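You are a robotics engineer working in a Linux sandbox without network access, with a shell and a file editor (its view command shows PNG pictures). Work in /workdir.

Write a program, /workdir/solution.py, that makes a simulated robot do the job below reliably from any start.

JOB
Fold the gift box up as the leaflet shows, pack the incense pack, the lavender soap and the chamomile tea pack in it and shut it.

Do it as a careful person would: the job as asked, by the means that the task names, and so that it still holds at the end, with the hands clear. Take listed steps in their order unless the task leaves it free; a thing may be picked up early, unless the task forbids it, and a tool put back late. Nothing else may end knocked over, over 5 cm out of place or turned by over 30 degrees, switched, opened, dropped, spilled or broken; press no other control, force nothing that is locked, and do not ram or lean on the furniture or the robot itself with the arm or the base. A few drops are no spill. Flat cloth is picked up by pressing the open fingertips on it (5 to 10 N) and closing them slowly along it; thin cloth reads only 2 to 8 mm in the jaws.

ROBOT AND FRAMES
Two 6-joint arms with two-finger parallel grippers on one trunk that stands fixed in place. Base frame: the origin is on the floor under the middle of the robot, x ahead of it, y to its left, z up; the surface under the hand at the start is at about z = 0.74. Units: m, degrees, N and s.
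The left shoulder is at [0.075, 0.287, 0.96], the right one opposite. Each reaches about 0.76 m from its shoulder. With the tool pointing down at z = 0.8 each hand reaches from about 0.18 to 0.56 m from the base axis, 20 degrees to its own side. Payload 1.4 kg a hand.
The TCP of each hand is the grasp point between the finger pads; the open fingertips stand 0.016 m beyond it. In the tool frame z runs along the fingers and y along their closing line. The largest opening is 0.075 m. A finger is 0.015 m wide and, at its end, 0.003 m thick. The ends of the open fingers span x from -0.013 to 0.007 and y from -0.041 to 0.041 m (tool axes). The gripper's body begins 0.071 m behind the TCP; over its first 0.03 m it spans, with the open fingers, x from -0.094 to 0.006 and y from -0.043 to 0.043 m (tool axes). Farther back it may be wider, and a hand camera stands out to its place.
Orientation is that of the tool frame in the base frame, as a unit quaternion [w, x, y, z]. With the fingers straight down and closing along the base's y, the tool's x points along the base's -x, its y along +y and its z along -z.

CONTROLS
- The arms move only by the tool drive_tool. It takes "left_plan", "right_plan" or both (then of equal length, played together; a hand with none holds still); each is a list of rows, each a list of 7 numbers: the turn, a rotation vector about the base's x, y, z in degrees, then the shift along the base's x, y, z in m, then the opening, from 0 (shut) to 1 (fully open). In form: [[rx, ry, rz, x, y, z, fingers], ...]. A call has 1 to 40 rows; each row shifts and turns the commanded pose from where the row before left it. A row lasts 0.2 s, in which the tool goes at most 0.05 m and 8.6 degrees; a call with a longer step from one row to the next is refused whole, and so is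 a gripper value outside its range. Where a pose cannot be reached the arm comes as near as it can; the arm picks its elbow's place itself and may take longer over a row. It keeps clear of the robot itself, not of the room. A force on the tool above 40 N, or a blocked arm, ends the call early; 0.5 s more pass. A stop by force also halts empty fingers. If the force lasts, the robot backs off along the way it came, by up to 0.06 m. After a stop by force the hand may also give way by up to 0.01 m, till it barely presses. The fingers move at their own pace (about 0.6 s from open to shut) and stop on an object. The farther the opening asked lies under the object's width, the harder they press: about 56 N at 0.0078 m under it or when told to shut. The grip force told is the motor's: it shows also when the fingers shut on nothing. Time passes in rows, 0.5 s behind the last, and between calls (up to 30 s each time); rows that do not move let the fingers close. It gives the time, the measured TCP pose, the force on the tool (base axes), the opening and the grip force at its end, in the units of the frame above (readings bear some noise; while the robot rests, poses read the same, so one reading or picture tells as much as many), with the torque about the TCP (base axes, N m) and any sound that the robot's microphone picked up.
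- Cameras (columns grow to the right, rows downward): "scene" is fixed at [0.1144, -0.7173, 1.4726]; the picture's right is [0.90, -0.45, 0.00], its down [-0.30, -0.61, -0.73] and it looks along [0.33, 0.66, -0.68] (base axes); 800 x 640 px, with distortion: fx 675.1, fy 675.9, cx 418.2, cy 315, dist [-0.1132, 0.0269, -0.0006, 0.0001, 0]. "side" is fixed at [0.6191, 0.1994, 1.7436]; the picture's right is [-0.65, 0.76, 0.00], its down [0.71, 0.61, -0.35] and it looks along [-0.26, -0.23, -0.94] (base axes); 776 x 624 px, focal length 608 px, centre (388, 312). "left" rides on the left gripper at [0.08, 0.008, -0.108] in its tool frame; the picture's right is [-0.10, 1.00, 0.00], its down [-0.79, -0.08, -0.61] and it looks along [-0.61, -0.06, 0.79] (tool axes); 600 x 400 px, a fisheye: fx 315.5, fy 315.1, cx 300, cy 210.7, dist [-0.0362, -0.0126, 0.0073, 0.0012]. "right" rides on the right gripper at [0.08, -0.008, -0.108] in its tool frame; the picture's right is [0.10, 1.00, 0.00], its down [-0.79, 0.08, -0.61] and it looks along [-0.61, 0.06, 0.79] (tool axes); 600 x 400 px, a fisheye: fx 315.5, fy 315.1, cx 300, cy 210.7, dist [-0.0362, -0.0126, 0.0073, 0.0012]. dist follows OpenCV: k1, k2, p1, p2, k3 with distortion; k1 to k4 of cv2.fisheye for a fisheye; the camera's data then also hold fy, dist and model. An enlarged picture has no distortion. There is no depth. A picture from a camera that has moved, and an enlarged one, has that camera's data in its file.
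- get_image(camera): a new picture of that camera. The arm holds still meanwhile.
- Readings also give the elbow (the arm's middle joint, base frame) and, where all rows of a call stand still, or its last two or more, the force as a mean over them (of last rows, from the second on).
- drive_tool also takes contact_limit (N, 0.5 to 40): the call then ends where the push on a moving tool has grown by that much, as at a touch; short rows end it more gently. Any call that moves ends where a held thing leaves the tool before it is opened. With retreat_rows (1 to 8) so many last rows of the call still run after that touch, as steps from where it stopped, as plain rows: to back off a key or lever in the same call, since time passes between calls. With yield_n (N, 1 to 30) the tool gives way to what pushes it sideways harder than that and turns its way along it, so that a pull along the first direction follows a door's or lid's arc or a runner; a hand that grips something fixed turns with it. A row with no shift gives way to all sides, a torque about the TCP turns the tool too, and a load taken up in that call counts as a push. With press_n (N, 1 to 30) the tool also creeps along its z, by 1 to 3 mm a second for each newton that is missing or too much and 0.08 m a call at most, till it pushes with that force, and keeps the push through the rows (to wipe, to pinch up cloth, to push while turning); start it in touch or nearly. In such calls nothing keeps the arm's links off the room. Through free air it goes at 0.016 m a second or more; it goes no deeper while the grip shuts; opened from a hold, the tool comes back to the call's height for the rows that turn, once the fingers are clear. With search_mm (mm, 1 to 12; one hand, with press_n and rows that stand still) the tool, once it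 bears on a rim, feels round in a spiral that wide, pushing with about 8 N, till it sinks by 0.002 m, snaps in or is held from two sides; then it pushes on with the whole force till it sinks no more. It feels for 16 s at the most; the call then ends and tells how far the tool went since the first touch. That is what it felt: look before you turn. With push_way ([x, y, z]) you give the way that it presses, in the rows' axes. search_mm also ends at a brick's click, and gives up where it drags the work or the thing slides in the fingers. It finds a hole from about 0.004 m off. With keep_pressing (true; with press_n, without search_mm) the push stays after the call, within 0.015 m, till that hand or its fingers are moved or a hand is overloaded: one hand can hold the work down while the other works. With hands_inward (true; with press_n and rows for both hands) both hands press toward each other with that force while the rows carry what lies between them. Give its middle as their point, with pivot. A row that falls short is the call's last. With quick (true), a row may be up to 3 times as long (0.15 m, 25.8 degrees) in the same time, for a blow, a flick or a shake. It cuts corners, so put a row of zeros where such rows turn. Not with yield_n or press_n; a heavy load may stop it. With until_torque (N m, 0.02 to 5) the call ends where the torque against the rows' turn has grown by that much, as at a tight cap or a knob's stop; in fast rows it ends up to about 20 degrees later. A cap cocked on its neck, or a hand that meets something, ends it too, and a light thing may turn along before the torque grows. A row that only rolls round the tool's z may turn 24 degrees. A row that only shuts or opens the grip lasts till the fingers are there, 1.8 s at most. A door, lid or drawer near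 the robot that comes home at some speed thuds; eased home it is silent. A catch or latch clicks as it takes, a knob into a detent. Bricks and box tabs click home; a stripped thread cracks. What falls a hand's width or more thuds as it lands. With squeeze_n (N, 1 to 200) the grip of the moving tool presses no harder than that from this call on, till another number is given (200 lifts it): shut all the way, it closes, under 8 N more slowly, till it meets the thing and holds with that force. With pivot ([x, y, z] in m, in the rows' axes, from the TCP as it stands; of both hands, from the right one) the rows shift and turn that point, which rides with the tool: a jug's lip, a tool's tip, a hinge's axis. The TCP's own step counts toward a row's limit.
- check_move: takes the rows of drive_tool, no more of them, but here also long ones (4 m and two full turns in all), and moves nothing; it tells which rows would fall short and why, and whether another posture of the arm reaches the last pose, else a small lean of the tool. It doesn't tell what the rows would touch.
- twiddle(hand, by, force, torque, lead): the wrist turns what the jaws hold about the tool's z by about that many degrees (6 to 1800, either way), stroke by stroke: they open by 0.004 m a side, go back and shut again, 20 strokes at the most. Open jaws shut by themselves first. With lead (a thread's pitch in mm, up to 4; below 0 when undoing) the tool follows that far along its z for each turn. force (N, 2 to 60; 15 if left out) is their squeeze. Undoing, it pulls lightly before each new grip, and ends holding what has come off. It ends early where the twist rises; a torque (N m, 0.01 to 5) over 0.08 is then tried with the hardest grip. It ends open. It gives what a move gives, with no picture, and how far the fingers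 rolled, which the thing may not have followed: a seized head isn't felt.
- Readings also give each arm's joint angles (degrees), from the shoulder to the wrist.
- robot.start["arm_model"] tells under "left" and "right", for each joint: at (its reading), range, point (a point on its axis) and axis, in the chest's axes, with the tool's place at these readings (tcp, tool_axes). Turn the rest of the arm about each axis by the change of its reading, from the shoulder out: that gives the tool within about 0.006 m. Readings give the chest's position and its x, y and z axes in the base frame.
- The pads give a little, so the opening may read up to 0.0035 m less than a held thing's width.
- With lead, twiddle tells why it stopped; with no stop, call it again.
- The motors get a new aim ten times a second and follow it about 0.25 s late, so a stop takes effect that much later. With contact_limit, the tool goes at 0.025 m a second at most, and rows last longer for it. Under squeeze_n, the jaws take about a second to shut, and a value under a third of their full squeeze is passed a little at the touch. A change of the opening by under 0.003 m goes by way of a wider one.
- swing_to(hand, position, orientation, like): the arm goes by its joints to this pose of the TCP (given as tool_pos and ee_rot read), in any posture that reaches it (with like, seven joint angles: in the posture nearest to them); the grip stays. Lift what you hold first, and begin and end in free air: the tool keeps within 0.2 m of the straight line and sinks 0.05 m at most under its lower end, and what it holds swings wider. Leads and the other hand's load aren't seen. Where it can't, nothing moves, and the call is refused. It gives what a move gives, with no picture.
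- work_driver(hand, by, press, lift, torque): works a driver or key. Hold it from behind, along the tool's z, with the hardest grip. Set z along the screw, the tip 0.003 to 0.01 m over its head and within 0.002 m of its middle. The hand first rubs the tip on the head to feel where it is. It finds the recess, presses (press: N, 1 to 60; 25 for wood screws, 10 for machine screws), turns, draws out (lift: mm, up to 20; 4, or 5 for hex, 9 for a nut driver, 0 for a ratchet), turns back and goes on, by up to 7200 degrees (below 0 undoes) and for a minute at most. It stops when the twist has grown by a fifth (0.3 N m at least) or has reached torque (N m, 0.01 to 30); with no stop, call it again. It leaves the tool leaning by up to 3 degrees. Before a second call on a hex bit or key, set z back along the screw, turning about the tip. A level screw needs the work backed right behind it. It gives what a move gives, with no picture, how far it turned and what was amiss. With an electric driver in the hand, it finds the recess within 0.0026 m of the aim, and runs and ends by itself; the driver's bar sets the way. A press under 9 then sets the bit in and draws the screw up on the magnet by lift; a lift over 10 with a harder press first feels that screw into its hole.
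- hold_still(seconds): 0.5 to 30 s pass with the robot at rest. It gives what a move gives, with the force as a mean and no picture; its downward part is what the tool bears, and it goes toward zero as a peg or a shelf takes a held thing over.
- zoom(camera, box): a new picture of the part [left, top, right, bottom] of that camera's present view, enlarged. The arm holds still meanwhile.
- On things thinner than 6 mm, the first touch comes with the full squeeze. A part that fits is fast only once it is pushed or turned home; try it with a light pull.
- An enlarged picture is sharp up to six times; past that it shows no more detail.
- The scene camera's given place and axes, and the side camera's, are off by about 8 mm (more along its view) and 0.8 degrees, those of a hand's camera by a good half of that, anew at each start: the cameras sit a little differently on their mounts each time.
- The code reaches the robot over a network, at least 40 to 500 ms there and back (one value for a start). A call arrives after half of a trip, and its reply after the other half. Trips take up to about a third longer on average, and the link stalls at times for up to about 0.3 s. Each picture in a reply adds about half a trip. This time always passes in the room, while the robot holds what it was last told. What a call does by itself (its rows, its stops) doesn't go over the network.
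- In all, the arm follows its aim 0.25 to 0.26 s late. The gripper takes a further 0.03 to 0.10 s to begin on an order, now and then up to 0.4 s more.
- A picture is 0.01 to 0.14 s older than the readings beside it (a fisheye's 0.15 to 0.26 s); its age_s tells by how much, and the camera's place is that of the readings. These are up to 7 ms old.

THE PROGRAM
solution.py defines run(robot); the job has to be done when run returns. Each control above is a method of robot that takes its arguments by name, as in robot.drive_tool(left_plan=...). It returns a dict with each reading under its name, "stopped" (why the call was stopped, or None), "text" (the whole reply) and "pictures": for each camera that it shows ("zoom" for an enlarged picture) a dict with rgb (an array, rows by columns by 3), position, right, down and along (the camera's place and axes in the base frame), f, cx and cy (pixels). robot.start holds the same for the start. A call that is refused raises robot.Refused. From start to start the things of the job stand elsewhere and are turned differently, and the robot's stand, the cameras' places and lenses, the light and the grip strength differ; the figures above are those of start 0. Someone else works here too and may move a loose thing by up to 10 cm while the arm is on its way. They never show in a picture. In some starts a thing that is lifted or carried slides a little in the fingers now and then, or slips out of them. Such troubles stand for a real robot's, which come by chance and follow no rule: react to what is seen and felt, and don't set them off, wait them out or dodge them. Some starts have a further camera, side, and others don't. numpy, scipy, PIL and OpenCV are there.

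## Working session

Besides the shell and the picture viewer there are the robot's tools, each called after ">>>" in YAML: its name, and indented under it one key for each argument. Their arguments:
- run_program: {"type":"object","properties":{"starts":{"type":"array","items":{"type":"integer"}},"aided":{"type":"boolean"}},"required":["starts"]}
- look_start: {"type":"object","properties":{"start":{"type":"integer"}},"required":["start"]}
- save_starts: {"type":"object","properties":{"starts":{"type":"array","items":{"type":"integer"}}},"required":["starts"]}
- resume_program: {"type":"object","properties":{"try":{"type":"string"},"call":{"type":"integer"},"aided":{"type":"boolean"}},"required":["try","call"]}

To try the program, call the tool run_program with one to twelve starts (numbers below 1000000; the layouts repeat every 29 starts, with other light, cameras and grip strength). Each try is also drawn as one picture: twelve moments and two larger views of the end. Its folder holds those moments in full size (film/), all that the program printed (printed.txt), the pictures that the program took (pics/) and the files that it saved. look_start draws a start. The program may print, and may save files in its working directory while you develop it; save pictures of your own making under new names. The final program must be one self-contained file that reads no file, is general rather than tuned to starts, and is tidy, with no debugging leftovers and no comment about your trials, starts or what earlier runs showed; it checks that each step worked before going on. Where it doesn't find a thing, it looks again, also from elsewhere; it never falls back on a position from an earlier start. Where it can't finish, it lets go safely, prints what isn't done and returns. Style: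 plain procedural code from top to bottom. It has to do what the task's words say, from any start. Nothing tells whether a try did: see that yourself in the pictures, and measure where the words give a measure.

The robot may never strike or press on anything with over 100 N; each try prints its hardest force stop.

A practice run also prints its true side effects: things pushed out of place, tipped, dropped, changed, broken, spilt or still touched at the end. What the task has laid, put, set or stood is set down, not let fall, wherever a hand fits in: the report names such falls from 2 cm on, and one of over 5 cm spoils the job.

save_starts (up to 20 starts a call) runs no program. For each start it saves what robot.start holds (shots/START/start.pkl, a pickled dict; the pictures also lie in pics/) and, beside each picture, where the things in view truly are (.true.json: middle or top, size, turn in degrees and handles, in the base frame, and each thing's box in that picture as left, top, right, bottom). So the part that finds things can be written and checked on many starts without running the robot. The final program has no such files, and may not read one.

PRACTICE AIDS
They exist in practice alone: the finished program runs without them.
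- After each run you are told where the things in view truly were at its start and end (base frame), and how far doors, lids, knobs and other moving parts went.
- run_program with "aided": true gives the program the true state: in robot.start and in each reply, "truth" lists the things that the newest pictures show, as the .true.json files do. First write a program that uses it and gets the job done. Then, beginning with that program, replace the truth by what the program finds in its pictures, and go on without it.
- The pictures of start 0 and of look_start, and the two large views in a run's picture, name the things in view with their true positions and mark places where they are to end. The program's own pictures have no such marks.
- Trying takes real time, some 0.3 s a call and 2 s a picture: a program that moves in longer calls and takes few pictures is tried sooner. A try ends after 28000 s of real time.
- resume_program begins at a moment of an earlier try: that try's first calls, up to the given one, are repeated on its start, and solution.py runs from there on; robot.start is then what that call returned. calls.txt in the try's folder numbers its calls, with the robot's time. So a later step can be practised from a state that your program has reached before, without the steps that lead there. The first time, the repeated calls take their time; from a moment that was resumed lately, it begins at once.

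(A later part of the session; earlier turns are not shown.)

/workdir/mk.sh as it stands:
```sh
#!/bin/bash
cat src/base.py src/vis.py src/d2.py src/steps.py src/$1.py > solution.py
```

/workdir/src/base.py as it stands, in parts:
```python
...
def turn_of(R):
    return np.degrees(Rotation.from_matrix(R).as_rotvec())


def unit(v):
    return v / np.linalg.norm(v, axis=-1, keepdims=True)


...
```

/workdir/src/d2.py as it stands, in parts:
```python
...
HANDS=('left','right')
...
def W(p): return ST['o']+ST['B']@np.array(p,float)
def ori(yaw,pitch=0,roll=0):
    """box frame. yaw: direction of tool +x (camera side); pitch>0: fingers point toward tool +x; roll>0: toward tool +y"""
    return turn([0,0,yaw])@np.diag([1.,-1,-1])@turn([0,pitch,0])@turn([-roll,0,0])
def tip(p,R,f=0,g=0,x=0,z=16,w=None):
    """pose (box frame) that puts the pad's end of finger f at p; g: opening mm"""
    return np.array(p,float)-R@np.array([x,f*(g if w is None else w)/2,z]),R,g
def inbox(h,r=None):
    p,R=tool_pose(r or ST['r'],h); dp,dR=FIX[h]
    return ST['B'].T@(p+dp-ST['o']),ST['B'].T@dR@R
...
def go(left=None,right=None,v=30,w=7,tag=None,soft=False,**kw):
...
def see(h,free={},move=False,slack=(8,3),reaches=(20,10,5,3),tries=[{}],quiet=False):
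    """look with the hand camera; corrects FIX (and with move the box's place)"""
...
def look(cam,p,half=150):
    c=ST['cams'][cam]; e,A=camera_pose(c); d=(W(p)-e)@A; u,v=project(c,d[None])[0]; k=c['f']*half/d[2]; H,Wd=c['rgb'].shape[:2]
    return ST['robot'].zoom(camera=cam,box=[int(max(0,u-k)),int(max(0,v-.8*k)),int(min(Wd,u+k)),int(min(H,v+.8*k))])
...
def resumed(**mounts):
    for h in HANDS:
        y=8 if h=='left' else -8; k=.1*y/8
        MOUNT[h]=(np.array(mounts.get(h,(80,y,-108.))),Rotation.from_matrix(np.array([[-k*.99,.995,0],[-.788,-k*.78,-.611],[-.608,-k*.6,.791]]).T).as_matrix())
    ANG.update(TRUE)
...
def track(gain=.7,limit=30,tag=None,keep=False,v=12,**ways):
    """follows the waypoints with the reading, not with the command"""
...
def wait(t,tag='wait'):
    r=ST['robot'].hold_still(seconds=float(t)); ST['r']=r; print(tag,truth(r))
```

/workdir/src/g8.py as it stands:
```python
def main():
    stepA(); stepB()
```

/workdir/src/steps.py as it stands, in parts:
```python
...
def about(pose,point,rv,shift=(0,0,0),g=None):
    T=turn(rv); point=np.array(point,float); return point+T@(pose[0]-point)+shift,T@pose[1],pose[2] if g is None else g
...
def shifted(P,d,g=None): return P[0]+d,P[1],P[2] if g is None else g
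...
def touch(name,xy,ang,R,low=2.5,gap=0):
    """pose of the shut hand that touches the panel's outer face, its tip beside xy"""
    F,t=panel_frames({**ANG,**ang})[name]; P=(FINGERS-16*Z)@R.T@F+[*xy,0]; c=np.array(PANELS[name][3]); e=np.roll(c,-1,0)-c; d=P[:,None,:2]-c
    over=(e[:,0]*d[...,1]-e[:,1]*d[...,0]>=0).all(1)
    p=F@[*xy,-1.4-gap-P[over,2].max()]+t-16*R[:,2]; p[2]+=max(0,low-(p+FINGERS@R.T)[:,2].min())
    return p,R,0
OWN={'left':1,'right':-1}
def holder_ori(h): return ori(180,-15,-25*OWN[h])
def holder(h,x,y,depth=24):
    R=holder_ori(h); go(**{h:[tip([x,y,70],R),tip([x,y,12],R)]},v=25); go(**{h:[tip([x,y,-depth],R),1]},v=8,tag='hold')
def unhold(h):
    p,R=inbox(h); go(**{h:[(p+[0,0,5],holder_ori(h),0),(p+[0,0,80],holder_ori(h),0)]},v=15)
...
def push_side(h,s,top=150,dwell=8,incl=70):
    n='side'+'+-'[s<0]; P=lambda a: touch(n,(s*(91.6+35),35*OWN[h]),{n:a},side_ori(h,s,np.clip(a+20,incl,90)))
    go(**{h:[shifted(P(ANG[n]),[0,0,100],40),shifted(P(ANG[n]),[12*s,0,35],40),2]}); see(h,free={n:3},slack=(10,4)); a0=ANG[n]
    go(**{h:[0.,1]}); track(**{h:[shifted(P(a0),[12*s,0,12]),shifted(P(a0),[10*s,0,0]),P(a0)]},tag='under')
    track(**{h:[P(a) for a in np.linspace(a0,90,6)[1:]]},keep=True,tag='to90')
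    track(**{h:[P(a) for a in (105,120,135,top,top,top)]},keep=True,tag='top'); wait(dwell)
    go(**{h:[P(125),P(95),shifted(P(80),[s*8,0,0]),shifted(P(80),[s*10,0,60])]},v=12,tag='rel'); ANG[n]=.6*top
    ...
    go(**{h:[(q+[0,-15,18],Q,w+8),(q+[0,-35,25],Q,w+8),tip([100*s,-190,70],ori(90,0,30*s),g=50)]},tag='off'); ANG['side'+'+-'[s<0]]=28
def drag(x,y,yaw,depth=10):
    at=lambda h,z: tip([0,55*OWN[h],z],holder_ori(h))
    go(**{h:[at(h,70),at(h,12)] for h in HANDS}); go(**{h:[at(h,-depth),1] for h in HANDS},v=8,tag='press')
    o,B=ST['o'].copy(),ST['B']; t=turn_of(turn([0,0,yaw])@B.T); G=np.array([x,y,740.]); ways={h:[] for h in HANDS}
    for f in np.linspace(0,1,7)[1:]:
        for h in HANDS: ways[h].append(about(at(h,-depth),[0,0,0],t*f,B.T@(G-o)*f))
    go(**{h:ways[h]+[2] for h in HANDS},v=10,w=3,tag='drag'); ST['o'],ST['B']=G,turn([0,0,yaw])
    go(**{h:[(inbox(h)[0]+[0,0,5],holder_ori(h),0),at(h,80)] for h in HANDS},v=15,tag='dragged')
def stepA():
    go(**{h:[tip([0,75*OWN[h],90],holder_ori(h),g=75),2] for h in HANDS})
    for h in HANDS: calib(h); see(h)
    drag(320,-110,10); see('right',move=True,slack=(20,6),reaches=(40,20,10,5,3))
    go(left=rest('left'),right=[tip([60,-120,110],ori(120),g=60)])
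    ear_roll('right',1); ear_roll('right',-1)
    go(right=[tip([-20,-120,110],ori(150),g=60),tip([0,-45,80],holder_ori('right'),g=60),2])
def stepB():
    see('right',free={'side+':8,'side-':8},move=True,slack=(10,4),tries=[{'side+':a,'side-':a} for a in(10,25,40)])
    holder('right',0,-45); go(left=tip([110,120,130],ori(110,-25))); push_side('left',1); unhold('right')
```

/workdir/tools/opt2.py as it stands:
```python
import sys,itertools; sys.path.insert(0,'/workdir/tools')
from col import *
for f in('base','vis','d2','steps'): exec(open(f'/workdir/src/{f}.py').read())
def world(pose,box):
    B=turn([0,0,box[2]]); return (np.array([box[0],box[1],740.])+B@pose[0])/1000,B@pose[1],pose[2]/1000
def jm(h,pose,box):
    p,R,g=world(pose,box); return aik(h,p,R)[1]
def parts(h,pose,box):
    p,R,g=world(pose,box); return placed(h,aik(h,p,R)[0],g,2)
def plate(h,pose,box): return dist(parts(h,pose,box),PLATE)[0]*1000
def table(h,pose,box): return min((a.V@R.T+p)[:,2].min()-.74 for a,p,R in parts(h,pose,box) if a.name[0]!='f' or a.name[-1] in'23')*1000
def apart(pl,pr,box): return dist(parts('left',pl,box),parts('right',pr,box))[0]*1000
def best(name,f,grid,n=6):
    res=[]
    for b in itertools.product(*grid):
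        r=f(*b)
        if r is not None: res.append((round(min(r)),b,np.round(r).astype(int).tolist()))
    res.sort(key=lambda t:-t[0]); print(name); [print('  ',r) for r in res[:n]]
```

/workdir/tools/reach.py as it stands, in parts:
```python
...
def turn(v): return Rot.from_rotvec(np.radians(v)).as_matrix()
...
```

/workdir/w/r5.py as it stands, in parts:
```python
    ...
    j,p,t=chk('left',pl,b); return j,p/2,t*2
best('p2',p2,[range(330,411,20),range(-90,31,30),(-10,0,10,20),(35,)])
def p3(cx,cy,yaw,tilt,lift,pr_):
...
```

>>> run_program:
  starts: [5]
  aided: true

```text
start 5: the program ran to its end; ended at 87 s after 48 calls; force stops 1, the hardest at 40 N; side effects: none; picture: runs/041_start5/film.png
truly, at the start (base frame, m): gift box middle [0.361, -0.039, 0.741], turned 6.0 degrees; incense pack middle [0.547, -0.284, 0.75], turned -116.0 degrees; gift box inside top [0.361, -0.037, 0.743], turned 6.0 degrees; lavender soap middle [0.608, 0.24, 0.75], turned -173.0 degrees; chamomile tea pack middle [0.499, 0.307, 0.75], turned -33.0 degrees; gift box wall top middle [0.374, -0.172, 0.741], turned to -0.0 degrees (shut 90.0, open 0.0); gift box front wall middle [0.371, -0.144, 0.741], turned to -0.0 degrees (shut 90.0, open 0.0); gift box inner wall middle [0.377, -0.198, 0.741], turned to 0.0 degrees (shut 90.0, open 0.0); gift box left front ear middle [0.257, -0.157, 0.741], turned to -0.0 degrees (shut 90.0, open 0.0); gift box right front ear middle [0.487, -0.135, 0.741], turned to -0.0 degrees (shut 90.0, open 0.0); gift box left side middle [0.246, -0.051, 0.741], turned to 0.0 degrees (shut 90.0, open 0.0); gift box right side middle [0.476, -0.028, 0.741], turned to 0.0 degrees (shut 90.0, open 0.0); gift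 box back wall middle [0.35, 0.066, 0.741], turned to -0.0 degrees (shut 90.0, open 0.0); gift box left back ear middle [0.236, 0.054, 0.741], turned to 0.0 degrees (shut 90.0, open 0.0); gift box right back ear middle [0.465, 0.077, 0.741], turned to 0.0 degrees (shut 90.0, open 0.0); gift box lid flap middle [0.331, 0.262, 0.741], turned to 0.0 degrees (shut 90.0, open 0.0)
truly, at the end (base frame, m): gift box middle [0.353, -0.087, 0.742], turned 5.0 degrees; incense pack middle [0.547, -0.284, 0.75], turned -116.0 degrees; gift box inside top [0.353, -0.085, 0.743], turned 5.0 degrees; lavender soap middle [0.608, 0.24, 0.75], turned -173.0 degrees; chamomile tea pack middle [0.499, 0.307, 0.75], turned -33.0 degrees; gift box front wall middle [0.362, -0.192, 0.742], turned to 0.1 degrees (shut 90.0, open 0.0); gift box wall top middle [0.364, -0.219, 0.742], turned to 0.4 degrees (shut 90.0, open 0.0); gift box inner wall middle [0.367, -0.246, 0.742], turned to 0.3 degrees (shut 90.0, open 0.0); gift box left side middle [0.241, -0.096, 0.752], turned to 26.3 degrees (shut 90.0, open 0.0); gift box left front ear middle [0.25, -0.203, 0.752], turned to -0.5 degrees (shut 90.0, open 0.0); gift box right side middle [0.466, -0.077, 0.752], turned to 25.8 degrees (shut 90.0, open 0.0); gift box right front ear middle [0.475, -0.184, 0.752], turned to 1.1 degrees (shut 90.0, open 0.0); gift box back wall middle [0.345, 0.019, 0.742], turned to -0.0 degrees (shut 90.0, open 0.0); gift box left back ear middle [0.232, 0.009, 0.752], turned to 0.2 degrees (shut 90.0, open 0.0); gift box right back ear middle [0.457, 0.028, 0.752], turned to 0.1 degrees (shut 90.0, open 0.0); gift box lid middle [0.336, 0.119, 0.741], turned to 0.0 degrees (shut 90.0, open 0.0)
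truly, parts that move: gift box wall top turns from 90 (shut) to 0 (open) degrees: -0 at the start, -0 to 0.4 on the way, 0.4 at the end; gift box front wall turns from 90 (shut) to 0 (open) degrees: -0 at the start, -1.1 to 0.1 on the way, 0.1 at the end; gift box inner wall turns from 90 (shut) to 0 (open) degrees: 0 at the start, 0 to 0.5 on the way, 0.3 at the end; gift box left front ear turns from 90 (shut) to 0 (open) degrees: -0 at the start, -1.7 to -0 on the way, -0.5 at the end; gift box right front ear turns from 90 (shut) to 0 (open) degrees: -0 at the start, -0.6 to 1.4 on the way, 1.1 at the end; gift box left side turns from 90 (shut) to 0 (open) degrees: 0 at the start, 0 to 50.3 on the way, 26.3 at the end; gift box right side turns from 90 (shut) to 0 (open) degrees: 0 at the start, 0 to 51 on the way, 25.8 at the end; gift box back wall turns from 90 (shut) to 0 (open) degrees: -0 at the start, -0 to 0.3 on the way, -0 at the end
 F[-3 4 11] T[11 4 3] w0.0 g41 tip[ 2 54 5] r e[ 0 -0 15] a1 F[-3 -3 12] T[-4 3 0] w0.0 g37 tip[ 0 -55  5] | box [361, -39, 741] y6 t0 
drag    l e[17 -7 16] a4 F[0 2 4] T[ 9 -3 -2] w0.0 g41 tip[-34 -19  6] r e[22 13 14] a6 F[2 2 3] T[10 -7 1] w0.0 g37 tip[ -22 -108  5] | box [346, -81, 741] y4 t0 
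dragged l e[-0 -0 -1] a0 F[ 1 0 -1] T[-0 -1 -2] w0.0 g40 tip[-0 55 79] r e[-2 -0 -2] a1 F[ 1 1 -1] T[ 1 -2 -5] w0.0 g37 tip[ -2 -55 78] | box [344, -83, 742] y4 t0 
 see r 140/141 rms0.29 d[-19. -24.   0.] t[ 0. -0.  6.]
down    r e[ 1 -1 7] a1 F[-1 -1 2] T[-2 -5 -3] w43.1 g0 tip[ 116 -141  0] | box [344, -83, 742] y4 t0 
pinch   r e[ 2 -0 7] a1 F[0 0 2] T[2 6 0] w32.3 g57 tip[ 117 -140  0] | box [347, -84, 742] y5 t0 
roll    r e[3 0 6] a2 F[ 3 -1 4] T[ 9 34 -2] w32.3 g57 tip[ 117 -139  7] | box [347, -84, 741] y5 t0 side+20.1
roll    r e[5 2 6] a2 F[2 0 4] T[24 31 -3] w32.5 g57 tip[ 118 -137  12] | box [346, -84, 741] y6 t0 side+35.8
roll    r e[5 1 8] a3 F[1 0 6] T[ 18 35 -11] w32.5 g57 tip[ 114 -139  19] | box [344, -88, 741] y8 t0 side+51.0 ear+1.4
wait box [344, -88, 741] y8 t0 
open    r e[ 6 2 10] a3 F[ 0 -0 4] T[ 7 13 -3] w40.1 g0 tip[ 116 -137  21] | box [344, -88, 742] y8 t0 side+25.8
off     r e[-2 1 -3] a0 F[ 1 0 -2] T[ 3 -4 -3] w49.9 g0 tip[ 98 -189  66] | box [343, -89, 742] y8 t0 
down    r e[-0 -0 6] a1 F[-3 -1 13] T[-12 -41 -7] w42.4 g0 tip[-114 -141  0] | box [343, -89, 742] y8 t0 
pinch   r e[3 0 6] a1 F[-1 -1 11] T[-8 6 3] w32.1 g58 tip[-111 -140  0] | box [349, -92, 742] y5 t0 
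roll    r e[ 1 -0 6] a1 F[-1 0 5] T[ 2 -29  1] w32.1 g57 tip[-112 -141  7] | box [350, -92, 742] y5 t0 side-19.6
roll    r e[ 1 -0 6] a1 F[-2 -1 5] T[ 2 -30  5] w32.1 g57 tip[-110 -141  13] | box [351, -92, 742] y5 t0 side-34.7 ear--1.3
roll    r e[-1 0 7] a1 F[-3 -0 4] T[ 2 -24 11] w32.1 g56 tip[-108 -140  18] | box [352, -91, 742] y5 t0 side-50.3 front-0.8
wait box [352, -91, 742] y5 t0 
open    r e[-3 -0 11] a2 F[ 0 -1 4] T[ 1 -0 5] w39.6 g0 tip[-111 -141  22] | box [349, -92, 742] y5 t0 side-26.5 ear--0.5
off     r e[-0 0 -3] a0 F[ 3 0 -2] T[ 4 4 -4] w50.1 g0 tip[-100 -190  67] | box [349, -92, 742] y5 t0 
 see r 160/170 rms0.32 d[-2.  0. -1.] t[-1. -0.  4.] side+26.3(26) side-26.1(26)
STOPPED stopped in row 6 (right hand): the force on the tool passed its limit at 40 N (the readings are from after the stop); the commanded pose is now the measured one []
hold    r e[0 0 0] a0 F[ 1 -0 2] T[ 7 8 -1] w0.0 g0 tip[ 5 -35  8] | box [353, -87, 742] y5 t0 front0.1
ABORT
```

```bash
cd /workdir
tail -5 runs/041_start5/calls.txt | cut -c1-150; python3 - <<'E'
s=open('src/steps.py').read()
s=s.replace('''def holder(h,x,y,depth=24):
    R=holder_ori(h);''','''def sink(h,p,force): return force*((W(p)[:2]-[60,300*OWN[h]])**2).sum()/1.05e5
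def holder(h,x,y,force=13):
    depth=min(28,sink(h,[x,y,0],force))-4; R=holder_ori(h);''')
s+='''def ear_push(h,n,top=125,dwell=4):
    s=1 if n[-1]=='+' else -1; e=-1 if n[0]=='e' else 1; R=ori(180,-15,-15*OWN[h])
    P=lambda a,gap=0: touch(n,(s*(91.6+29),e*(78.3+33)),{n:a},R,gap=gap)
    go(**{h:[shifted(P(0,10),[0,0,70]),shifted(P(0,10),[0,0,35]),2]}); see(h,free={'side+':3,'side-':3},slack=(8,3))
    track(**{h:[P(0,10)]+[P(a) for a in np.linspace(20,top,6)]+[P(top)]},tag=n); wait(dwell)
    go(**{h:[P(top-30),P(top*.55,6),shifted(P(top*.55,6),[0,0,50])]},v=15,tag='rel'); ANG[n]=top*.57
'''
open('src/steps.py','w').write(s)
open('src/g8.py','w').write('''M=dict(left=(78.3,6.7,-109.4),right=(77,-5.7,-105.2))
def main():
    resumed(**M); stepB()
''')
E
./mk.sh g8
```

```text
44 77.4 s drive_tool
45 82.1 s drive_tool
46 82.3 s get_image
47 84.5 s drive_tool
48 86.7 s drive_tool
```

>>> resume_program:
  try: "runs/041_start5"
  call: 45
  aided: true

```text
start 5: the program ran to its end; ended at 90 s after 5 calls; force stops 0; side effects: gift box is still touched; picture: runs/042_start5/film.png
truly, at the start (base frame, m): gift box middle [0.361, -0.039, 0.741], turned 6.0 degrees; incense pack middle [0.547, -0.284, 0.75], turned -116.0 degrees; gift box inside top [0.361, -0.037, 0.743], turned 6.0 degrees; lavender soap middle [0.608, 0.24, 0.75], turned -173.0 degrees; chamomile tea pack middle [0.499, 0.307, 0.75], turned -33.0 degrees; gift box wall top middle [0.374, -0.172, 0.741], turned to -0.0 degrees (shut 90.0, open 0.0); gift box front wall middle [0.371, -0.144, 0.741], turned to -0.0 degrees (shut 90.0, open 0.0); gift box inner wall middle [0.377, -0.198, 0.741], turned to 0.0 degrees (shut 90.0, open 0.0); gift box left front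 ear middle [0.257, -0.157, 0.741], turned to -0.0 degrees (shut 90.0, open 0.0); gift box right front ear middle [0.487, -0.135, 0.741], turned to -0.0 degrees (shut 90.0, open 0.0); gift box left side middle [0.246, -0.051, 0.741], turned to 0.0 degrees (shut 90.0, open 0.0); gift box right side middle [0.476, -0.028, 0.741], turned to 0.0 degrees (shut 90.0, open 0.0); gift box back wall middle [0.35, 0.066, 0.741], turned to -0.0 degrees (shut 90.0, open 0.0); gift box left back ear middle [0.236, 0.054, 0.741], turned to 0.0 degrees (shut 90.0, open 0.0); gift box right back ear middle [0.465, 0.077, 0.741], turned to 0.0 degrees (shut 90.0, open 0.0); gift box lid flap middle [0.331, 0.262, 0.741], turned to 0.0 degrees (shut 90.0, open 0.0)
truly, at the end (base frame, m): gift box middle [0.347, -0.085, 0.741], turned 9.0 degrees; incense pack middle [0.547, -0.284, 0.75], turned -116.0 degrees; gift box inside top [0.347, -0.083, 0.743], turned 9.0 degrees; lavender soap middle [0.608, 0.24, 0.75], turned -173.0 degrees; chamomile tea pack middle [0.499, 0.307, 0.75], turned -33.0 degrees; gift box front wall middle [0.363, -0.189, 0.742], turned to 0.0 degrees (shut 90.0, open 0.0); gift box wall top middle [0.367, -0.216, 0.742], turned to -0.1 degrees (shut 90.0, open 0.0); gift box inner wall middle [0.371, -0.243, 0.742], turned to 0.2 degrees (shut 90.0, open 0.0); gift box right side middle [0.46, -0.068, 0.752], turned to 25.3 degrees (shut 90.0, open 0.0); gift box left side middle [0.233, -0.102, 0.742], turned to 0.1 degrees (shut 90.0, open 0.0); gift box left front ear middle [0.249, -0.208, 0.742], turned to 0.0 degrees (shut 90.0, open 0.0); gift box right front ear middle [0.475, -0.174, 0.752], turned to 1.1 degrees (shut 90.0, open 0.0); gift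 box right back ear middle [0.444, 0.036, 0.752], turned to 0.1 degrees (shut 90.0, open 0.0); gift box back wall middle [0.332, 0.02, 0.741], turned to 0.0 degrees (shut 90.0, open 0.0); gift box left back ear middle [0.218, 0.002, 0.742], turned to 0.1 degrees (shut 90.0, open 0.0); gift box right lid wing middle [0.421, 0.138, 0.742], turned to 0.1 degrees (shut 90.0, open 0.0)
truly, parts that move: gift box wall top turns from 90 (shut) to 0 (open) degrees: -0 at the start, -0.1 to -0 on the way, -0.1 at the end; gift box front wall turns from 90 (shut) to 0 (open) degrees: -0 at the start, -0.2 to -0 on the way, 0 at the end; gift box inner wall turns from 90 (shut) to 0 (open) degrees: 0 at the start, 0 to 0.2 on the way, 0.2 at the end; gift box left front ear turns from 90 (shut) to 0 (open) degrees: -0 at the start, -0.3 to -0 on the way, 0 at the end; gift box right front ear turns from 90 (shut) to 0 (open) degrees: -0 at the start, -0.1 to 2.3 on the way, 1.1 at the end; gift box left side turns from 90 (shut) to 0 (open) degrees: 0 at the start, 0 to 0.5 on the way, 0.1 at the end; gift box right side turns from 90 (shut) to 0 (open) degrees: 0 at the start, 0 to 50.5 on the way, 25.3 at the end; gift box back wall turns from 90 (shut) to 0 (open) degrees: -0 at the start, -0 to -0 on the way, 0 at the end
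 see r 157/160 rms0.29 d[ 0. -2.  3.] t[ 2. -1.  3.] side+24.8(25) side-8.4(0)
hold    r e[ 1 3 14] a2 F[-7 -4 14] T[3 2 0] w0.0 g39 tip[ 1 -41  4] | box [347, -85, 741] y9 t0 
STOPPED None ["left (row 5: the arm can't take that pose from this posture; short by 0.009 m and 3.0 degrees)"]
        l e[0 0 0] a0 F[-3 3 0] T[ -6 -11  0] w40.4 g0 tip[130 43 108] | box [347, -85, 741] y9 t0 
ABORT
```

```bash
cd /workdir; python3 - <<'E'
s=open('src/steps.py').read()
a=s.index('def drag('); b=s.index('def stepA')
s=s[:a]+'''def drag(x,y,yaw,force=6,free={}):
    R=ori(180,-10); at=lambda h,z: tip([0,58*OWN[h],z],R); G=np.array([x,y,740.])
    for _ in range(4):
        o,B=ST['o'].copy(),ST['B']; t=turn_of(turn([0,0,yaw])@B.T); ways={h:[] for h in HANDS}; D={h:4-sink(h,[0,58*OWN[h],0],force) for h in HANDS}
        if np.linalg.norm(G-o)<8 and abs(t[2])<3: break
        go(**{h:[at(h,70),at(h,12)] for h in HANDS}); go(**{h:[at(h,D[h]),1] for h in HANDS},v=8)
        for f in np.linspace(0,1,4)[1:]:
            for h in HANDS: ways[h].append(about(at(h,D[h]),[0,0,0],t*f,B.T@(G-o)*f+8*unit(B.T@(G-o))))
        go(**{h:ways[h]+[2] for h in HANDS},v=10,w=3,tag='drag'); ST['o'],ST['B']=G.copy(),turn([0,0,yaw])
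        go(**{h:[(inbox(h)[0]+[0,0,5],R,0),at(h,80),1] for h in HANDS},v=15)
        see('right',move=True,slack=(20,6),reaches=(40,20,10,5,3),free=free)
'''+s[b:]
s=s.replace("drag(320,-110,10); see('right',move=True,slack=(20,6),reaches=(40,20,10,5,3))","drag(320,-105,11)")
s=s.replace("shifted(P(ANG[n]),[0,0,100],40),shifted(P(ANG[n]),[12*s,0,35],40),2]","shifted(P(ANG[n]),[-25*s,0,80],40),shifted(P(ANG[n]),[5*s,0,35],40),2]")
s+='''def stepC():
    drag(390,-60,20,free={'side+':8,'side-':8})
    go(right=tip([-60,-120,130],ori(240,-25))); holder('left',0,45); push_side('right',-1,incl=78)
    go(right=tip([-80,-110,110],ori(200,-15)))
    ear_push('right','ear-'); ear_push('right','ear+'); unhold('left')
'''
open('src/steps.py','w').write(s)
open('src/g8.py','w').write('''def main():
    stepA(); stepB(); stepC(); look('scene',[0,0,20],220)
''')
E
./mk.sh g8; python3 tools/dry.py 5
```

```text
call 2 after   arms -16 ('wr2', 'wr2', 5)
call 3 after   arms -16 ('wr2', 'wr2', 0)
call 4 after   arms -17 ('wr2', 'wr2', 0)
call 5 after drag      arms -12 ('wr2', 'wr1', 5)
call 52 after rel       arms -11 ('wr2', 'wr1', 15)
call 53 after rel       arms -11 ('wr2', 'wr1', 1)
call 54 after rel       arms -11 ('wr2', 'wr1', 0)
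call 55 after drag      arms -8 ('wr2', 'wr1', 0)
call 56 after drag      arms -3 ('wr2', 'wr1', 0)
dry ok 6 t0 
```

```bash
cd /workdir; python3 - <<'E'
s=open('src/steps.py').read()
s=s.replace("0,58*OWN[h],","0,20+85*OWN[h],")
open('src/steps.py','w').write(s)
E
./mk.sh g8; python3 tools/dry.py 5
```

```text
call 52 after rel       arms 17 ('hand1', 'wr2', 5)
dry ok 6 t0 
```

>>> run_program:
  starts: [5]
  aided: true

```text
start 5: the program ran to its end; ended at 275 s after 149 calls; force stops 0; side effects: none; picture: runs/043_start5/film.png
truly, at the start (base frame, m): gift box middle [0.361, -0.039, 0.741], turned 6.0 degrees; incense pack middle [0.547, -0.284, 0.75], turned -116.0 degrees; gift box inside top [0.361, -0.037, 0.743], turned 6.0 degrees; lavender soap middle [0.608, 0.24, 0.75], turned -173.0 degrees; chamomile tea pack middle [0.499, 0.307, 0.75], turned -33.0 degrees; gift box wall top middle [0.374, -0.172, 0.741], turned to -0.0 degrees (shut 90.0, open 0.0); gift box front wall middle [0.371, -0.144, 0.741], turned to -0.0 degrees (shut 90.0, open 0.0); gift box inner wall middle [0.377, -0.198, 0.741], turned to 0.0 degrees (shut 90.0, open 0.0); gift box left front ear middle [0.257, -0.157, 0.741], turned to -0.0 degrees (shut 90.0, open 0.0); gift box right front ear middle [0.487, -0.135, 0.741], turned to -0.0 degrees (shut 90.0, open 0.0); gift box left side middle [0.246, -0.051, 0.741], turned to 0.0 degrees (shut 90.0, open 0.0); gift box right side middle [0.476, -0.028, 0.741], turned to 0.0 degrees (shut 90.0, open 0.0); gift box back wall middle [0.35, 0.066, 0.741], turned to -0.0 degrees (shut 90.0, open 0.0); gift box left back ear middle [0.236, 0.054, 0.741], turned to 0.0 degrees (shut 90.0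, open 0.0); gift box right back ear middle [0.465, 0.077, 0.741], turned to 0.0 degrees (shut 90.0, open 0.0); gift box lid flap middle [0.331, 0.262, 0.741], turned to 0.0 degrees (shut 90.0, open 0.0)
truly, at the end (base frame, m): gift box middle [0.393, -0.078, 0.742], turned 18.0 degrees; incense pack middle [0.547, -0.284, 0.75], turned -116.0 degrees; gift box inside top [0.393, -0.077, 0.743], turned 18.0 degrees; lavender soap middle [0.608, 0.24, 0.75], turned -173.0 degrees; chamomile tea pack middle [0.499, 0.307, 0.75], turned -33.0 degrees; gift box right front ear middle [0.492, -0.137, 0.775], turned to 74.4 degrees (shut 90.0, open 0.0); gift box back wall middle [0.361, 0.023, 0.742], turned to -0.0 degrees (shut 90.0, open 0.0); gift box front wall middle [0.425, -0.179, 0.742], turned to 0.1 degrees (shut 90.0, open 0.0); gift box wall top middle [0.434, -0.205, 0.742], turned to 0.1 degrees (shut 90.0, open 0.0); gift box right side middle [0.49, -0.047, 0.764], turned to 65.6 degrees (shut 90.0, open 0.0); gift box inner wall middle [0.442, -0.231, 0.742], turned to 0.6 degrees (shut 90.0, open 0.0); gift box right back ear middle [0.458, 0.053, 0.763], turned to 0.1 degrees (shut 90.0, open 0.0); gift box left back ear middle [0.253, -0.012, 0.752], turned to 0.1 degrees (shut 90.0, open 0.0); gift box left side middle [0.285, -0.113, 0.752], turned to 25.9 degrees (shut 90.0, open 0.0); gift box lid middle [0.33, 0.118, 0.741], turned to 0.0 degrees (shut 90.0, open 0.0); gift box left front ear middle [0.318, -0.215, 0.752], turned to 0.8 degrees (shut 90.0, open 0.0)
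truly, parts that move: gift box wall top turns from 90 (shut) to 0 (open) degrees: -0 at the start, -0 to 0.2 on the way, 0.1 at the end; gift box front wall turns from 90 (shut) to 0 (open) degrees: -0 at the start, -2.9 to 0.2 on the way, 0.1 at the end; gift box inner wall turns from 90 (shut) to 0 (open) degrees: 0 at the start, 0 to 0.8 on the way, 0.6 at the end; gift box left front ear turns from 90 (shut) to 0 (open) degrees: -0 at the start, -3.6 to 1.3 on the way, 0.8 at the end; gift box right front ear turns from 90 (shut) to 0 (open) degrees: -0 at the start, -0.5 to 128 on the way, 74.4 at the end; gift box left side turns from 90 (shut) to 0 (open) degrees: 0 at the start, 0 to 50 on the way, 25.9 at the end; gift box right side turns from 90 (shut) to 0 (open) degrees: 0 at the start, 0 to 124.5 on the way, 65.6 at the end; gift box back wall turns from 90 (shut) to 0 (open) degrees: -0 at the start, -0 to 0.8 on the way, -0 at the end
26)
under   l e[ 5 2 -0] a1 F[ 3 -1 -0] T[-0 4 -1] w0.0 g40 tip[141 35  5] | box [331, -106, 741] y12 t0 
to90    l e[26 15 -3] a5 F[ 6 1 -0] T[ 1 -3 -4] w0.0 g39 tip[109 39 39] | box [327, -104, 741] y14 t0 side+65.8
top     l e[ 27 -20 21] a8 F[ 3 -2 2] T[ -6 -12  5] w0.0 g40 tip[69 25 31] | box [327, -104, 741] y14 t0 side+124.5
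wait box [327, -104, 741] y14 t0 
rel     l e[-2 3 -4] a0 F[-2 1 -1] T[-1 -2 0] w0.0 g40 tip[114 38 90] | box [327, -104, 741] y14 t0 side+73.4
drag    l e[-4 -6 8] a1 F[-1 1 3] T[-5 5 0] w0.0 g40 tip[ 57 134  3] r e[-17 -8  8] a4 F[-3 -1 5] T[-3 11 -3] w0.2 g44 tip[ 66 -36  7] | box [364, -78, 741] y17 t0 
 see r 111/114 rms0.39 d[33.  9. -4.] t[1. 2. 2.] side+71.3(73) side-23.6(27)
drag    l e[-6 -3 7] a2 F[-2 1 3] T[-3 4 -1] w0.0 g40 tip[ 28 114  2] r e[-17 -4  7] a4 F[-5 -1 5] T[ 3 16 -3] w0.2 g44 tip[ 23 -58  3] | box [377, -70, 741] y17 t0 side-25.7
 see r 119/121 rms0.39 d[18.  6.  0.] t[-0.  0.  2.] side+70.8(73) side-22.9(26)
drag    l e[-6 -5 8] a2 F[-2 1 2] T[-4 3 2] w0.0 g40 tip[ 12 109  3] r e[-12 -3  7] a3 F[-3 -1 4] T[-0 12 -2] w0.2 g44 tip[ 12 -60  3] | box [384, -65, 741] y18 t0 
 see r 123/123 rms0.37 d[ 9.  3. -0.] t[-0. -0.  2.] side+70.3(73) side-23.5(26)
hold    l e[ 4 -12 23] a4 F[-2 4 9] T[ 9 1 -1] w0.0 g40 tip[ 4 32 3] | box [391, -75, 741] y18 t0 side+72.7
 see r 56/65 rms0.43 d[ 0. 11. -4.] t[ 1. -1.  0.] side-24.6(26)
under   r e[-0 1 1] a0 F[-0 1 0] T[-3 -1 -4] w0.0 g39 tip[-141 -35  6] | box [392, -75, 741] y18 t0 
to90    r e[-1 0 0] a0 F[-0 -0 1] T[-5 2 0] w0.0 g38 tip[-96 -34 38] | box [394, -76, 741] y19 t0 
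top     r e[ 1 0 -0] a0 F[-1 -0 -0] T[ 0 -2 -2] w0.0 g39 tip[-63 -35 23] | box [394, -76, 741] y19 t0 
wait box [394, -76, 741] y19 t0 
rel     r e[-1 -0 -2] a0 F[ 1 -1 -1] T[-2 -8 4] w0.0 g39 tip[-118 -35  93] | box [394, -76, 741] y19 t0 
 see r 76/88 rms0.36 d[-4.  4.  5.] t[-1. -1. -1.] side+70.3(73) side-90.0(26)
ear-    r e[ 1 -0 1] a0 F[ 1 -0 0] T[3 1 3] w0.0 g38 tip[-59 -66 30] | box [394, -77, 741] y19 t0 
wait box [395, -77, 741] y19 t0 
rel     r e[-3 0 -2] a1 F[-1 -0 -2] T[-4 -8 -1] w0.0 g39 tip[ -69 -102  79] | box [395, -77, 741] y19 t0 
 see r 59/61 rms0.42 d[-4. -4.  1.] t[-0.  0. -0.] side+69.7(73) side-90.0(26)
ear+    r e[-2 -4 -0] a1 F[-2 -0 -0] T[-5 1 -2] w0.0 g39 tip[ 71 -63 39] | box [393, -78, 741] y18 t0 side+65.7 ear+127.8
wait box [394, -78, 741] y18 t0 
rel     r e[-2 -0 -4] a1 F[-2 1 -1] T[-0 -4 4] w0.0 g39 tip[ 75 -103  84] | box [394, -78, 741] y18 t0 ear+74.4
```

```bash
cd /workdir; cat tools/refit.py; grep -c . runs/043_start5/printed.txt; head -32 runs/043_start5/printed.txt | cut -c1-190; python3 tools/refit.py runs/043_start5 "[-3]"
```

```text
import sys,pickle,glob
exec(open('/workdir/src/base.py').read()+open('/workdir/src/vis.py').read())
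sys.path.insert(0,'/workdir/tools'); from mont import mont
np.set_printoptions(suppress=True,precision=1,linewidth=200)
def draw(cam,f,k=2):
    im=cv2.resize(cam['rgb'][...,::-1],None,fx=k,fy=k,interpolation=cv2.INTER_CUBIC)
    if f:
        uv,out,off,w,cr,idx,r=f['debug']
        for a,o,d,ww,rr in zip(uv,out,off,w,r):
            q=a+o*(d+rr); cv2.circle(im,tuple(((q+.5)*k).astype(int)),2,(0,255,0) if ww>.5 and abs(rr)<1.2 else (0,0,255) if ww>.5 else (255,120,0),-1)
    return im
if __name__=='__main__':
    d=sorted(glob.glob(f'/workdir/runs/{sys.argv[1]}*'))[-1]; L=pickle.load(open(d+'/log.pkl','rb')); ims=[]
    for i in eval(sys.argv[2]):
        e=L[i]; cam=e['cam']; c,A=e['mount']; p,R=e['p'],e['R']; cam['hidden']=own_hand(cam,e['mount'],e['read'][e['h']+'_grip_width']*1000)
        f=fit_view(cam,p+R@c,R@A,e.get('ang0',e['ang']),e.get('free',{}),(*e.get('slack',(8,3)),p),e.get('reaches',(20,10,5,3))); ims.append(draw(cam,f))
        if f: R1=f['A']@A.T; print(i,f['good'],f['seen'],round(f['rms'],2),f['eye']-R1@c-p,turn_of(R1@R.T),f['spread'],{n:(round(f['angles'][n],1),e['true'].get(n,0)) for n in e.get('free',{})})
    mont(ims,'/workdir/v/a.jpg',2 if len(ims)<5 else 3,900 if len(ims)<5 else 660,list(eval(sys.argv[2])))
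57
mount left [  78.3    6.7 -109.1] 0.46
 see l 129/129 rms0.25 d[1. 0. 1.] t[ 0. -2. -1.]
mount right [  77.5   -5.6 -105.2] 0.53
 see r 156/159 rms0.25 d[ 1. -2.  3.] t[ 2. -2.  4.]
drag    l e[12 3 10] a2 F[1 3 4] T[ 9 -6 -6] w0.0 g40 tip[-49 40  6] r e[22 17 9] a6 F[4 2 6] T[11 8 5] w0.0 g37 tip[ -24 -114  6] | box [343, -78, 741] y8 t0 
 see r 159/161 rms0.34 d[-23. -20.  -2.] t[1. 2. 3.]
drag    l e[13 4 10] a3 F[1 3 5] T[13 -6 2] w0.0 g41 tip[-23 83  6] r e[15 8 6] a3 F[1 2 2] T[ 7 -0 0] w0.0 g37 tip[-13 -82  4] | box [334, -91, 741] y8 t0 
 see r 146/148 rms0.27 d[-13. -10.  -0.] t[0. 0. 2.]
drag    l e[15 4 10] a3 F[2 2 5] T[14 -4 -2] w0.0 g40 tip[-11 94  6] r e[14 8 6] a3 F[1 1 1] T[ 5 -4 -1] w0.0 g37 tip[ -4 -71  4] | box [330, -96, 741] y9 t0 
 see r 148/151 rms0.30 d[-9. -5. -0.] t[-0.  0.  2.]
drag    l e[16 4 10] a3 F[1 3 4] T[16 -5 -5] w0.0 g41 tip[ -5 101  6] r e[15 6 5] a3 F[2 2 4] T[ 1 5 -9] w0.0 g37 tip[ -1 -67  4] | box [328, -98, 741] y9 t0 
 see r 144/147 rms0.25 d[-7. -4. -0.] t[0. 0. 2.]
down    r e[ 2 -0 8] a0 F[-1 0 5] T[ 1 -9 -3] w43.0 g0 tip[ 115 -141  -0] | box [328, -99, 741] y9 t0 
pinch   r e[ 3 -0 8] a1 F[-1 -1 4] T[-6 -2 -4] w31.9 g57 tip[ 116 -141  -0] | box [331, -99, 742] y10 t0 
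roll    r e[3 1 8] a1 F[1 1 4] T[ 8 36 -7] w31.8 g57 tip[ 116 -140  6] | box [330, -99, 741] y10 t0 side+19.5
roll    r e[6 2 7] a2 F[0 1 4] T[14 29 -9] w31.7 g57 tip[ 118 -139  11] | box [330, -99, 741] y11 t0 side+35.3
roll    r e[7 3 8] a3 F[1 1 3] T[ 26 22 -10] w31.7 g57 tip[ 117 -138  17] | box [330, -102, 741] y13 t0 side+50.7 ear+0.9
wait box [330, -102, 741] y13 t0 
open    r e[ 9 2 11] a3 F[0 1 3] T[ 2 11 -3] w39.4 g0 tip[ 119 -139  20] | box [330, -102, 742] y13 t0 side+25.7
off     r e[-1 1 -3] a1 F[-1 -1 -3] T[ -1 -10  2] w49.6 g0 tip[ 99 -189  66] | box [329, -104, 742] y13 t0 
down    r e[ 2 -0 7] a0 F[-4 -1 11] T[-8 14 0] w43.6 g0 tip[-113 -141  -0] | box [330, -103, 742] y13 t0 
pinch   r e[ 4 -0 6] a0 F[-2 -3 11] T[ -4 -19 -2] w32.0 g57 tip[-112 -141  -0] | box [330, -104, 742] y12 t0 
roll    r e[ 2 -0 6] a1 F[-2 -1 6] T[ 10 -32  3] w32.0 g57 tip[-113 -141  8] | box [331, -104, 742] y12 t0 side-19.3 ear--1.1
roll    r e[ 2 -0 6] a1 F[-3 -1 3] T[ 7 -27 10] w32.0 g57 tip[-111 -141  13] | box [332, -103, 743] y12 t1 side-33.7 ear--2.6
roll    r e[1 0 7] a1 F[-5 -0 5] T[ 5 -30  1] w32.0 g57 tip[-109 -141  18] | box [333, -102, 743] y12 t0 side-50.0 ear--3.6 front-1.0
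wait box [333, -102, 743] y12 t1 
open    r e[-1 -0 10] a1 F[ 0 -1 2] T[-3 -2 -3] w39.7 g0 tip[-111 -141  21] | box [332, -103, 743] y12 t1 side-26.6 ear--0.3 front-2.9 inner0.8 back0.8
off     r e[ 2 -0 -1] a1 F[ 5 -2 -1] T[ 3 14 2] w49.7 g0 tip[ -98 -190  69] | box [330, -107, 742] y12 t0 ear-1.3 front-1.0
 see r 144/150 rms0.37 d[0. 0. 0.] t[-0. -0.  1.] side+26.3(26) side-24.5(27)
hold    r e[-0 1 13] a1 F[-3 -3 12] T[-3 11 2] w0.2 g44 tip[ -1 -44  5] | box [330, -107, 741] y12 t0 front0.2 back0.0
 see l 73/78 rms0.44 d[-2. -1. -2.] t[-0. -0.  0.] side+25.5(26)
under   l e[ 5 2 -0] a1 F[ 3 -1 -0] T[-0 4 -1] w0.0 g40 tip[141 35  5] | box [331, -106, 741] y12 t0 Traceback (most recent call last):
  File "/workdir/tools/refit.py", line 13, in <module>
    d=sorted(glob.glob(f'/workdir/runs/{sys.argv[1]}*'))[-1]; L=pickle.load(open(d+'/log.pkl','rb')); ims=[]
      ~~~~~~~~~~~~~~~~~~~~~~~~~~~~~~~~~~~~~~~~~~~~~~~~~~^^^^
IndexError: list index out of range
```

View /workdir/v/a.jpg

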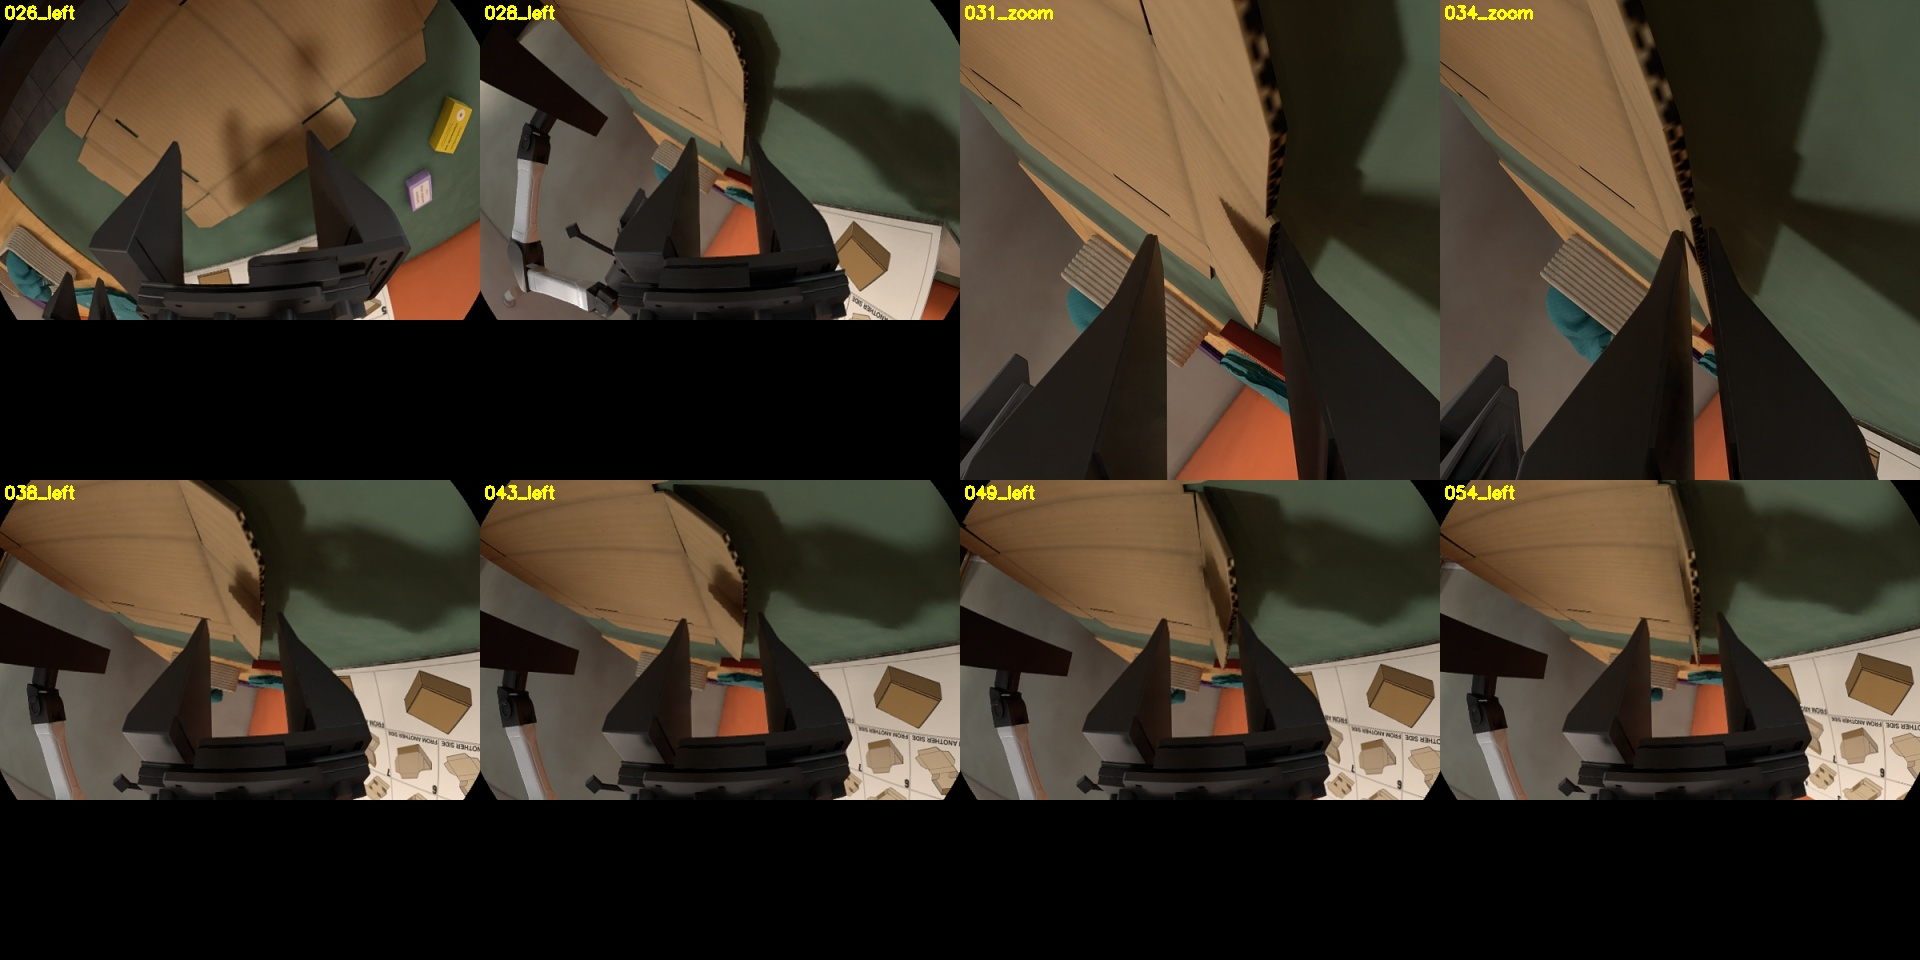

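```bash
cd /workdir; sed -i "s/2 if len(ims)<5 else 3,900 if len(ims)<5 else 660/min(len(ims),2) if len(ims)<5 else 3,760 if len(ims)<5 else 600/" tools/refit.py; python3 tools/refit.py 043 "[-3,-2]"
```

```text
-3 56 65 0.43 [ 0.1 11.3 -4.4] [ 1.  -1.2  0.1] [1.2 2.6 4.7 0.8 0.7 0.3 1.7] {'side-': (np.float64(24.6), 25.7)}
-2 76 88 0.36 [-4.1  4.2  4.5] [-1.  -1.2 -0.7] [1.5 1.3 1.8 0.3 0.3 0.3 3.  3. ] {'side+': (np.float64(70.3), 72.7), 'side-': (np.float64(90.0), 25.7)}
```

View /workdir/v/a.jpg

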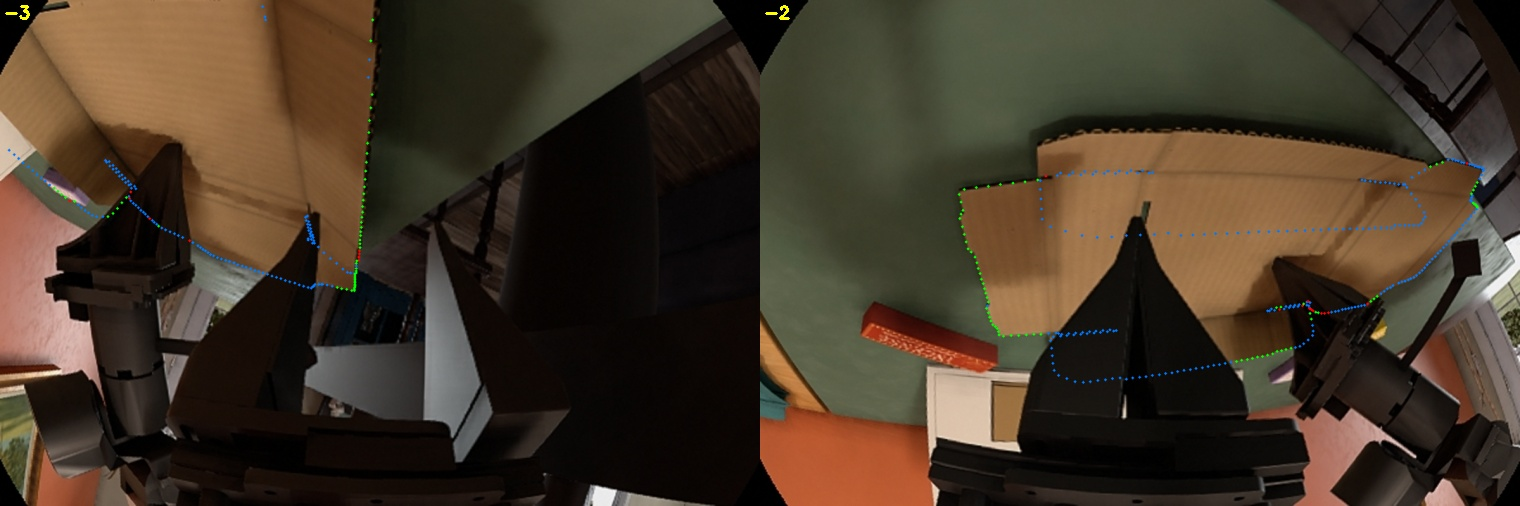

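```bash
cd /workdir; sed -i 's/555-Q\[Q\[:,2\]<60,0\].max()/555-Q[:,0].max()/' tools/opt2.py; sed -i "s/^best('p2'/#best('p2'/" w/r8.py; python3 w/r8.py
```

```text
p3
   (9, (370, 60, 20, 25, 80, 25), [10, 15, 9, 36, 29, 9])
   (7, (330, 0, 10, 25, 80, 25), [8, 9, 8, 24, 16, 7])
   (7, (330, 30, 10, 25, 80, 25), [7, 15, 13, 25, 16, 7])
   (6, (330, 60, 10, 25, 80, 25), [6, 22, 19, 25, 16, 7])
   (6, (330, 60, 10, 25, 80, 35), [6, 14, 9, 24, 16, 7])
   (6, (390, 60, 20, 25, 40, 25), [10, 14, 6, 8, 11, 29])
   (4, (370, 30, 20, 25, 80, 25), [11, 9, 4, 36, 29, 9])
   (4, (370, 60, 20, 25, 40, 25), [17, 12, 5, 4, 4, 9])
   (4, (370, 60, 20, 25, 80, 35), [10, 10, 4, 37, 31, 9])
   (3, (330, -30, 10, 25, 80, 25), [7, 3, 4, 24, 16, 7])
p4
   (27, (370, 0, -20, 25), [27, 50, 60, 35, 33])
   (26, (370, 30, -20, 25), [26, 56, 60, 35, 33])
   (26, (390, 30, -20, 25), [26, 59, 60, 51, 33])
   (25, (330, -30, -10, 35), [26, 26, 60, 26, 25])
   (25, (350, -30, -10, 35), [26, 29, 60, 45, 25])
   (25, (350, 0, -10, 35), [25, 34, 60, 45, 25])
   (25, (370, -60, -20, 35), [25, 28, 60, 41, 25])
   (25, (370, -30, -20, 25), [25, 44, 60, 35, 33])
   (25, (370, 0, -10, 35), [25, 38, 60, 59, 25])
   (25, (390, -90, -20, 35), [26, 28, 60, 56, 25])
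```

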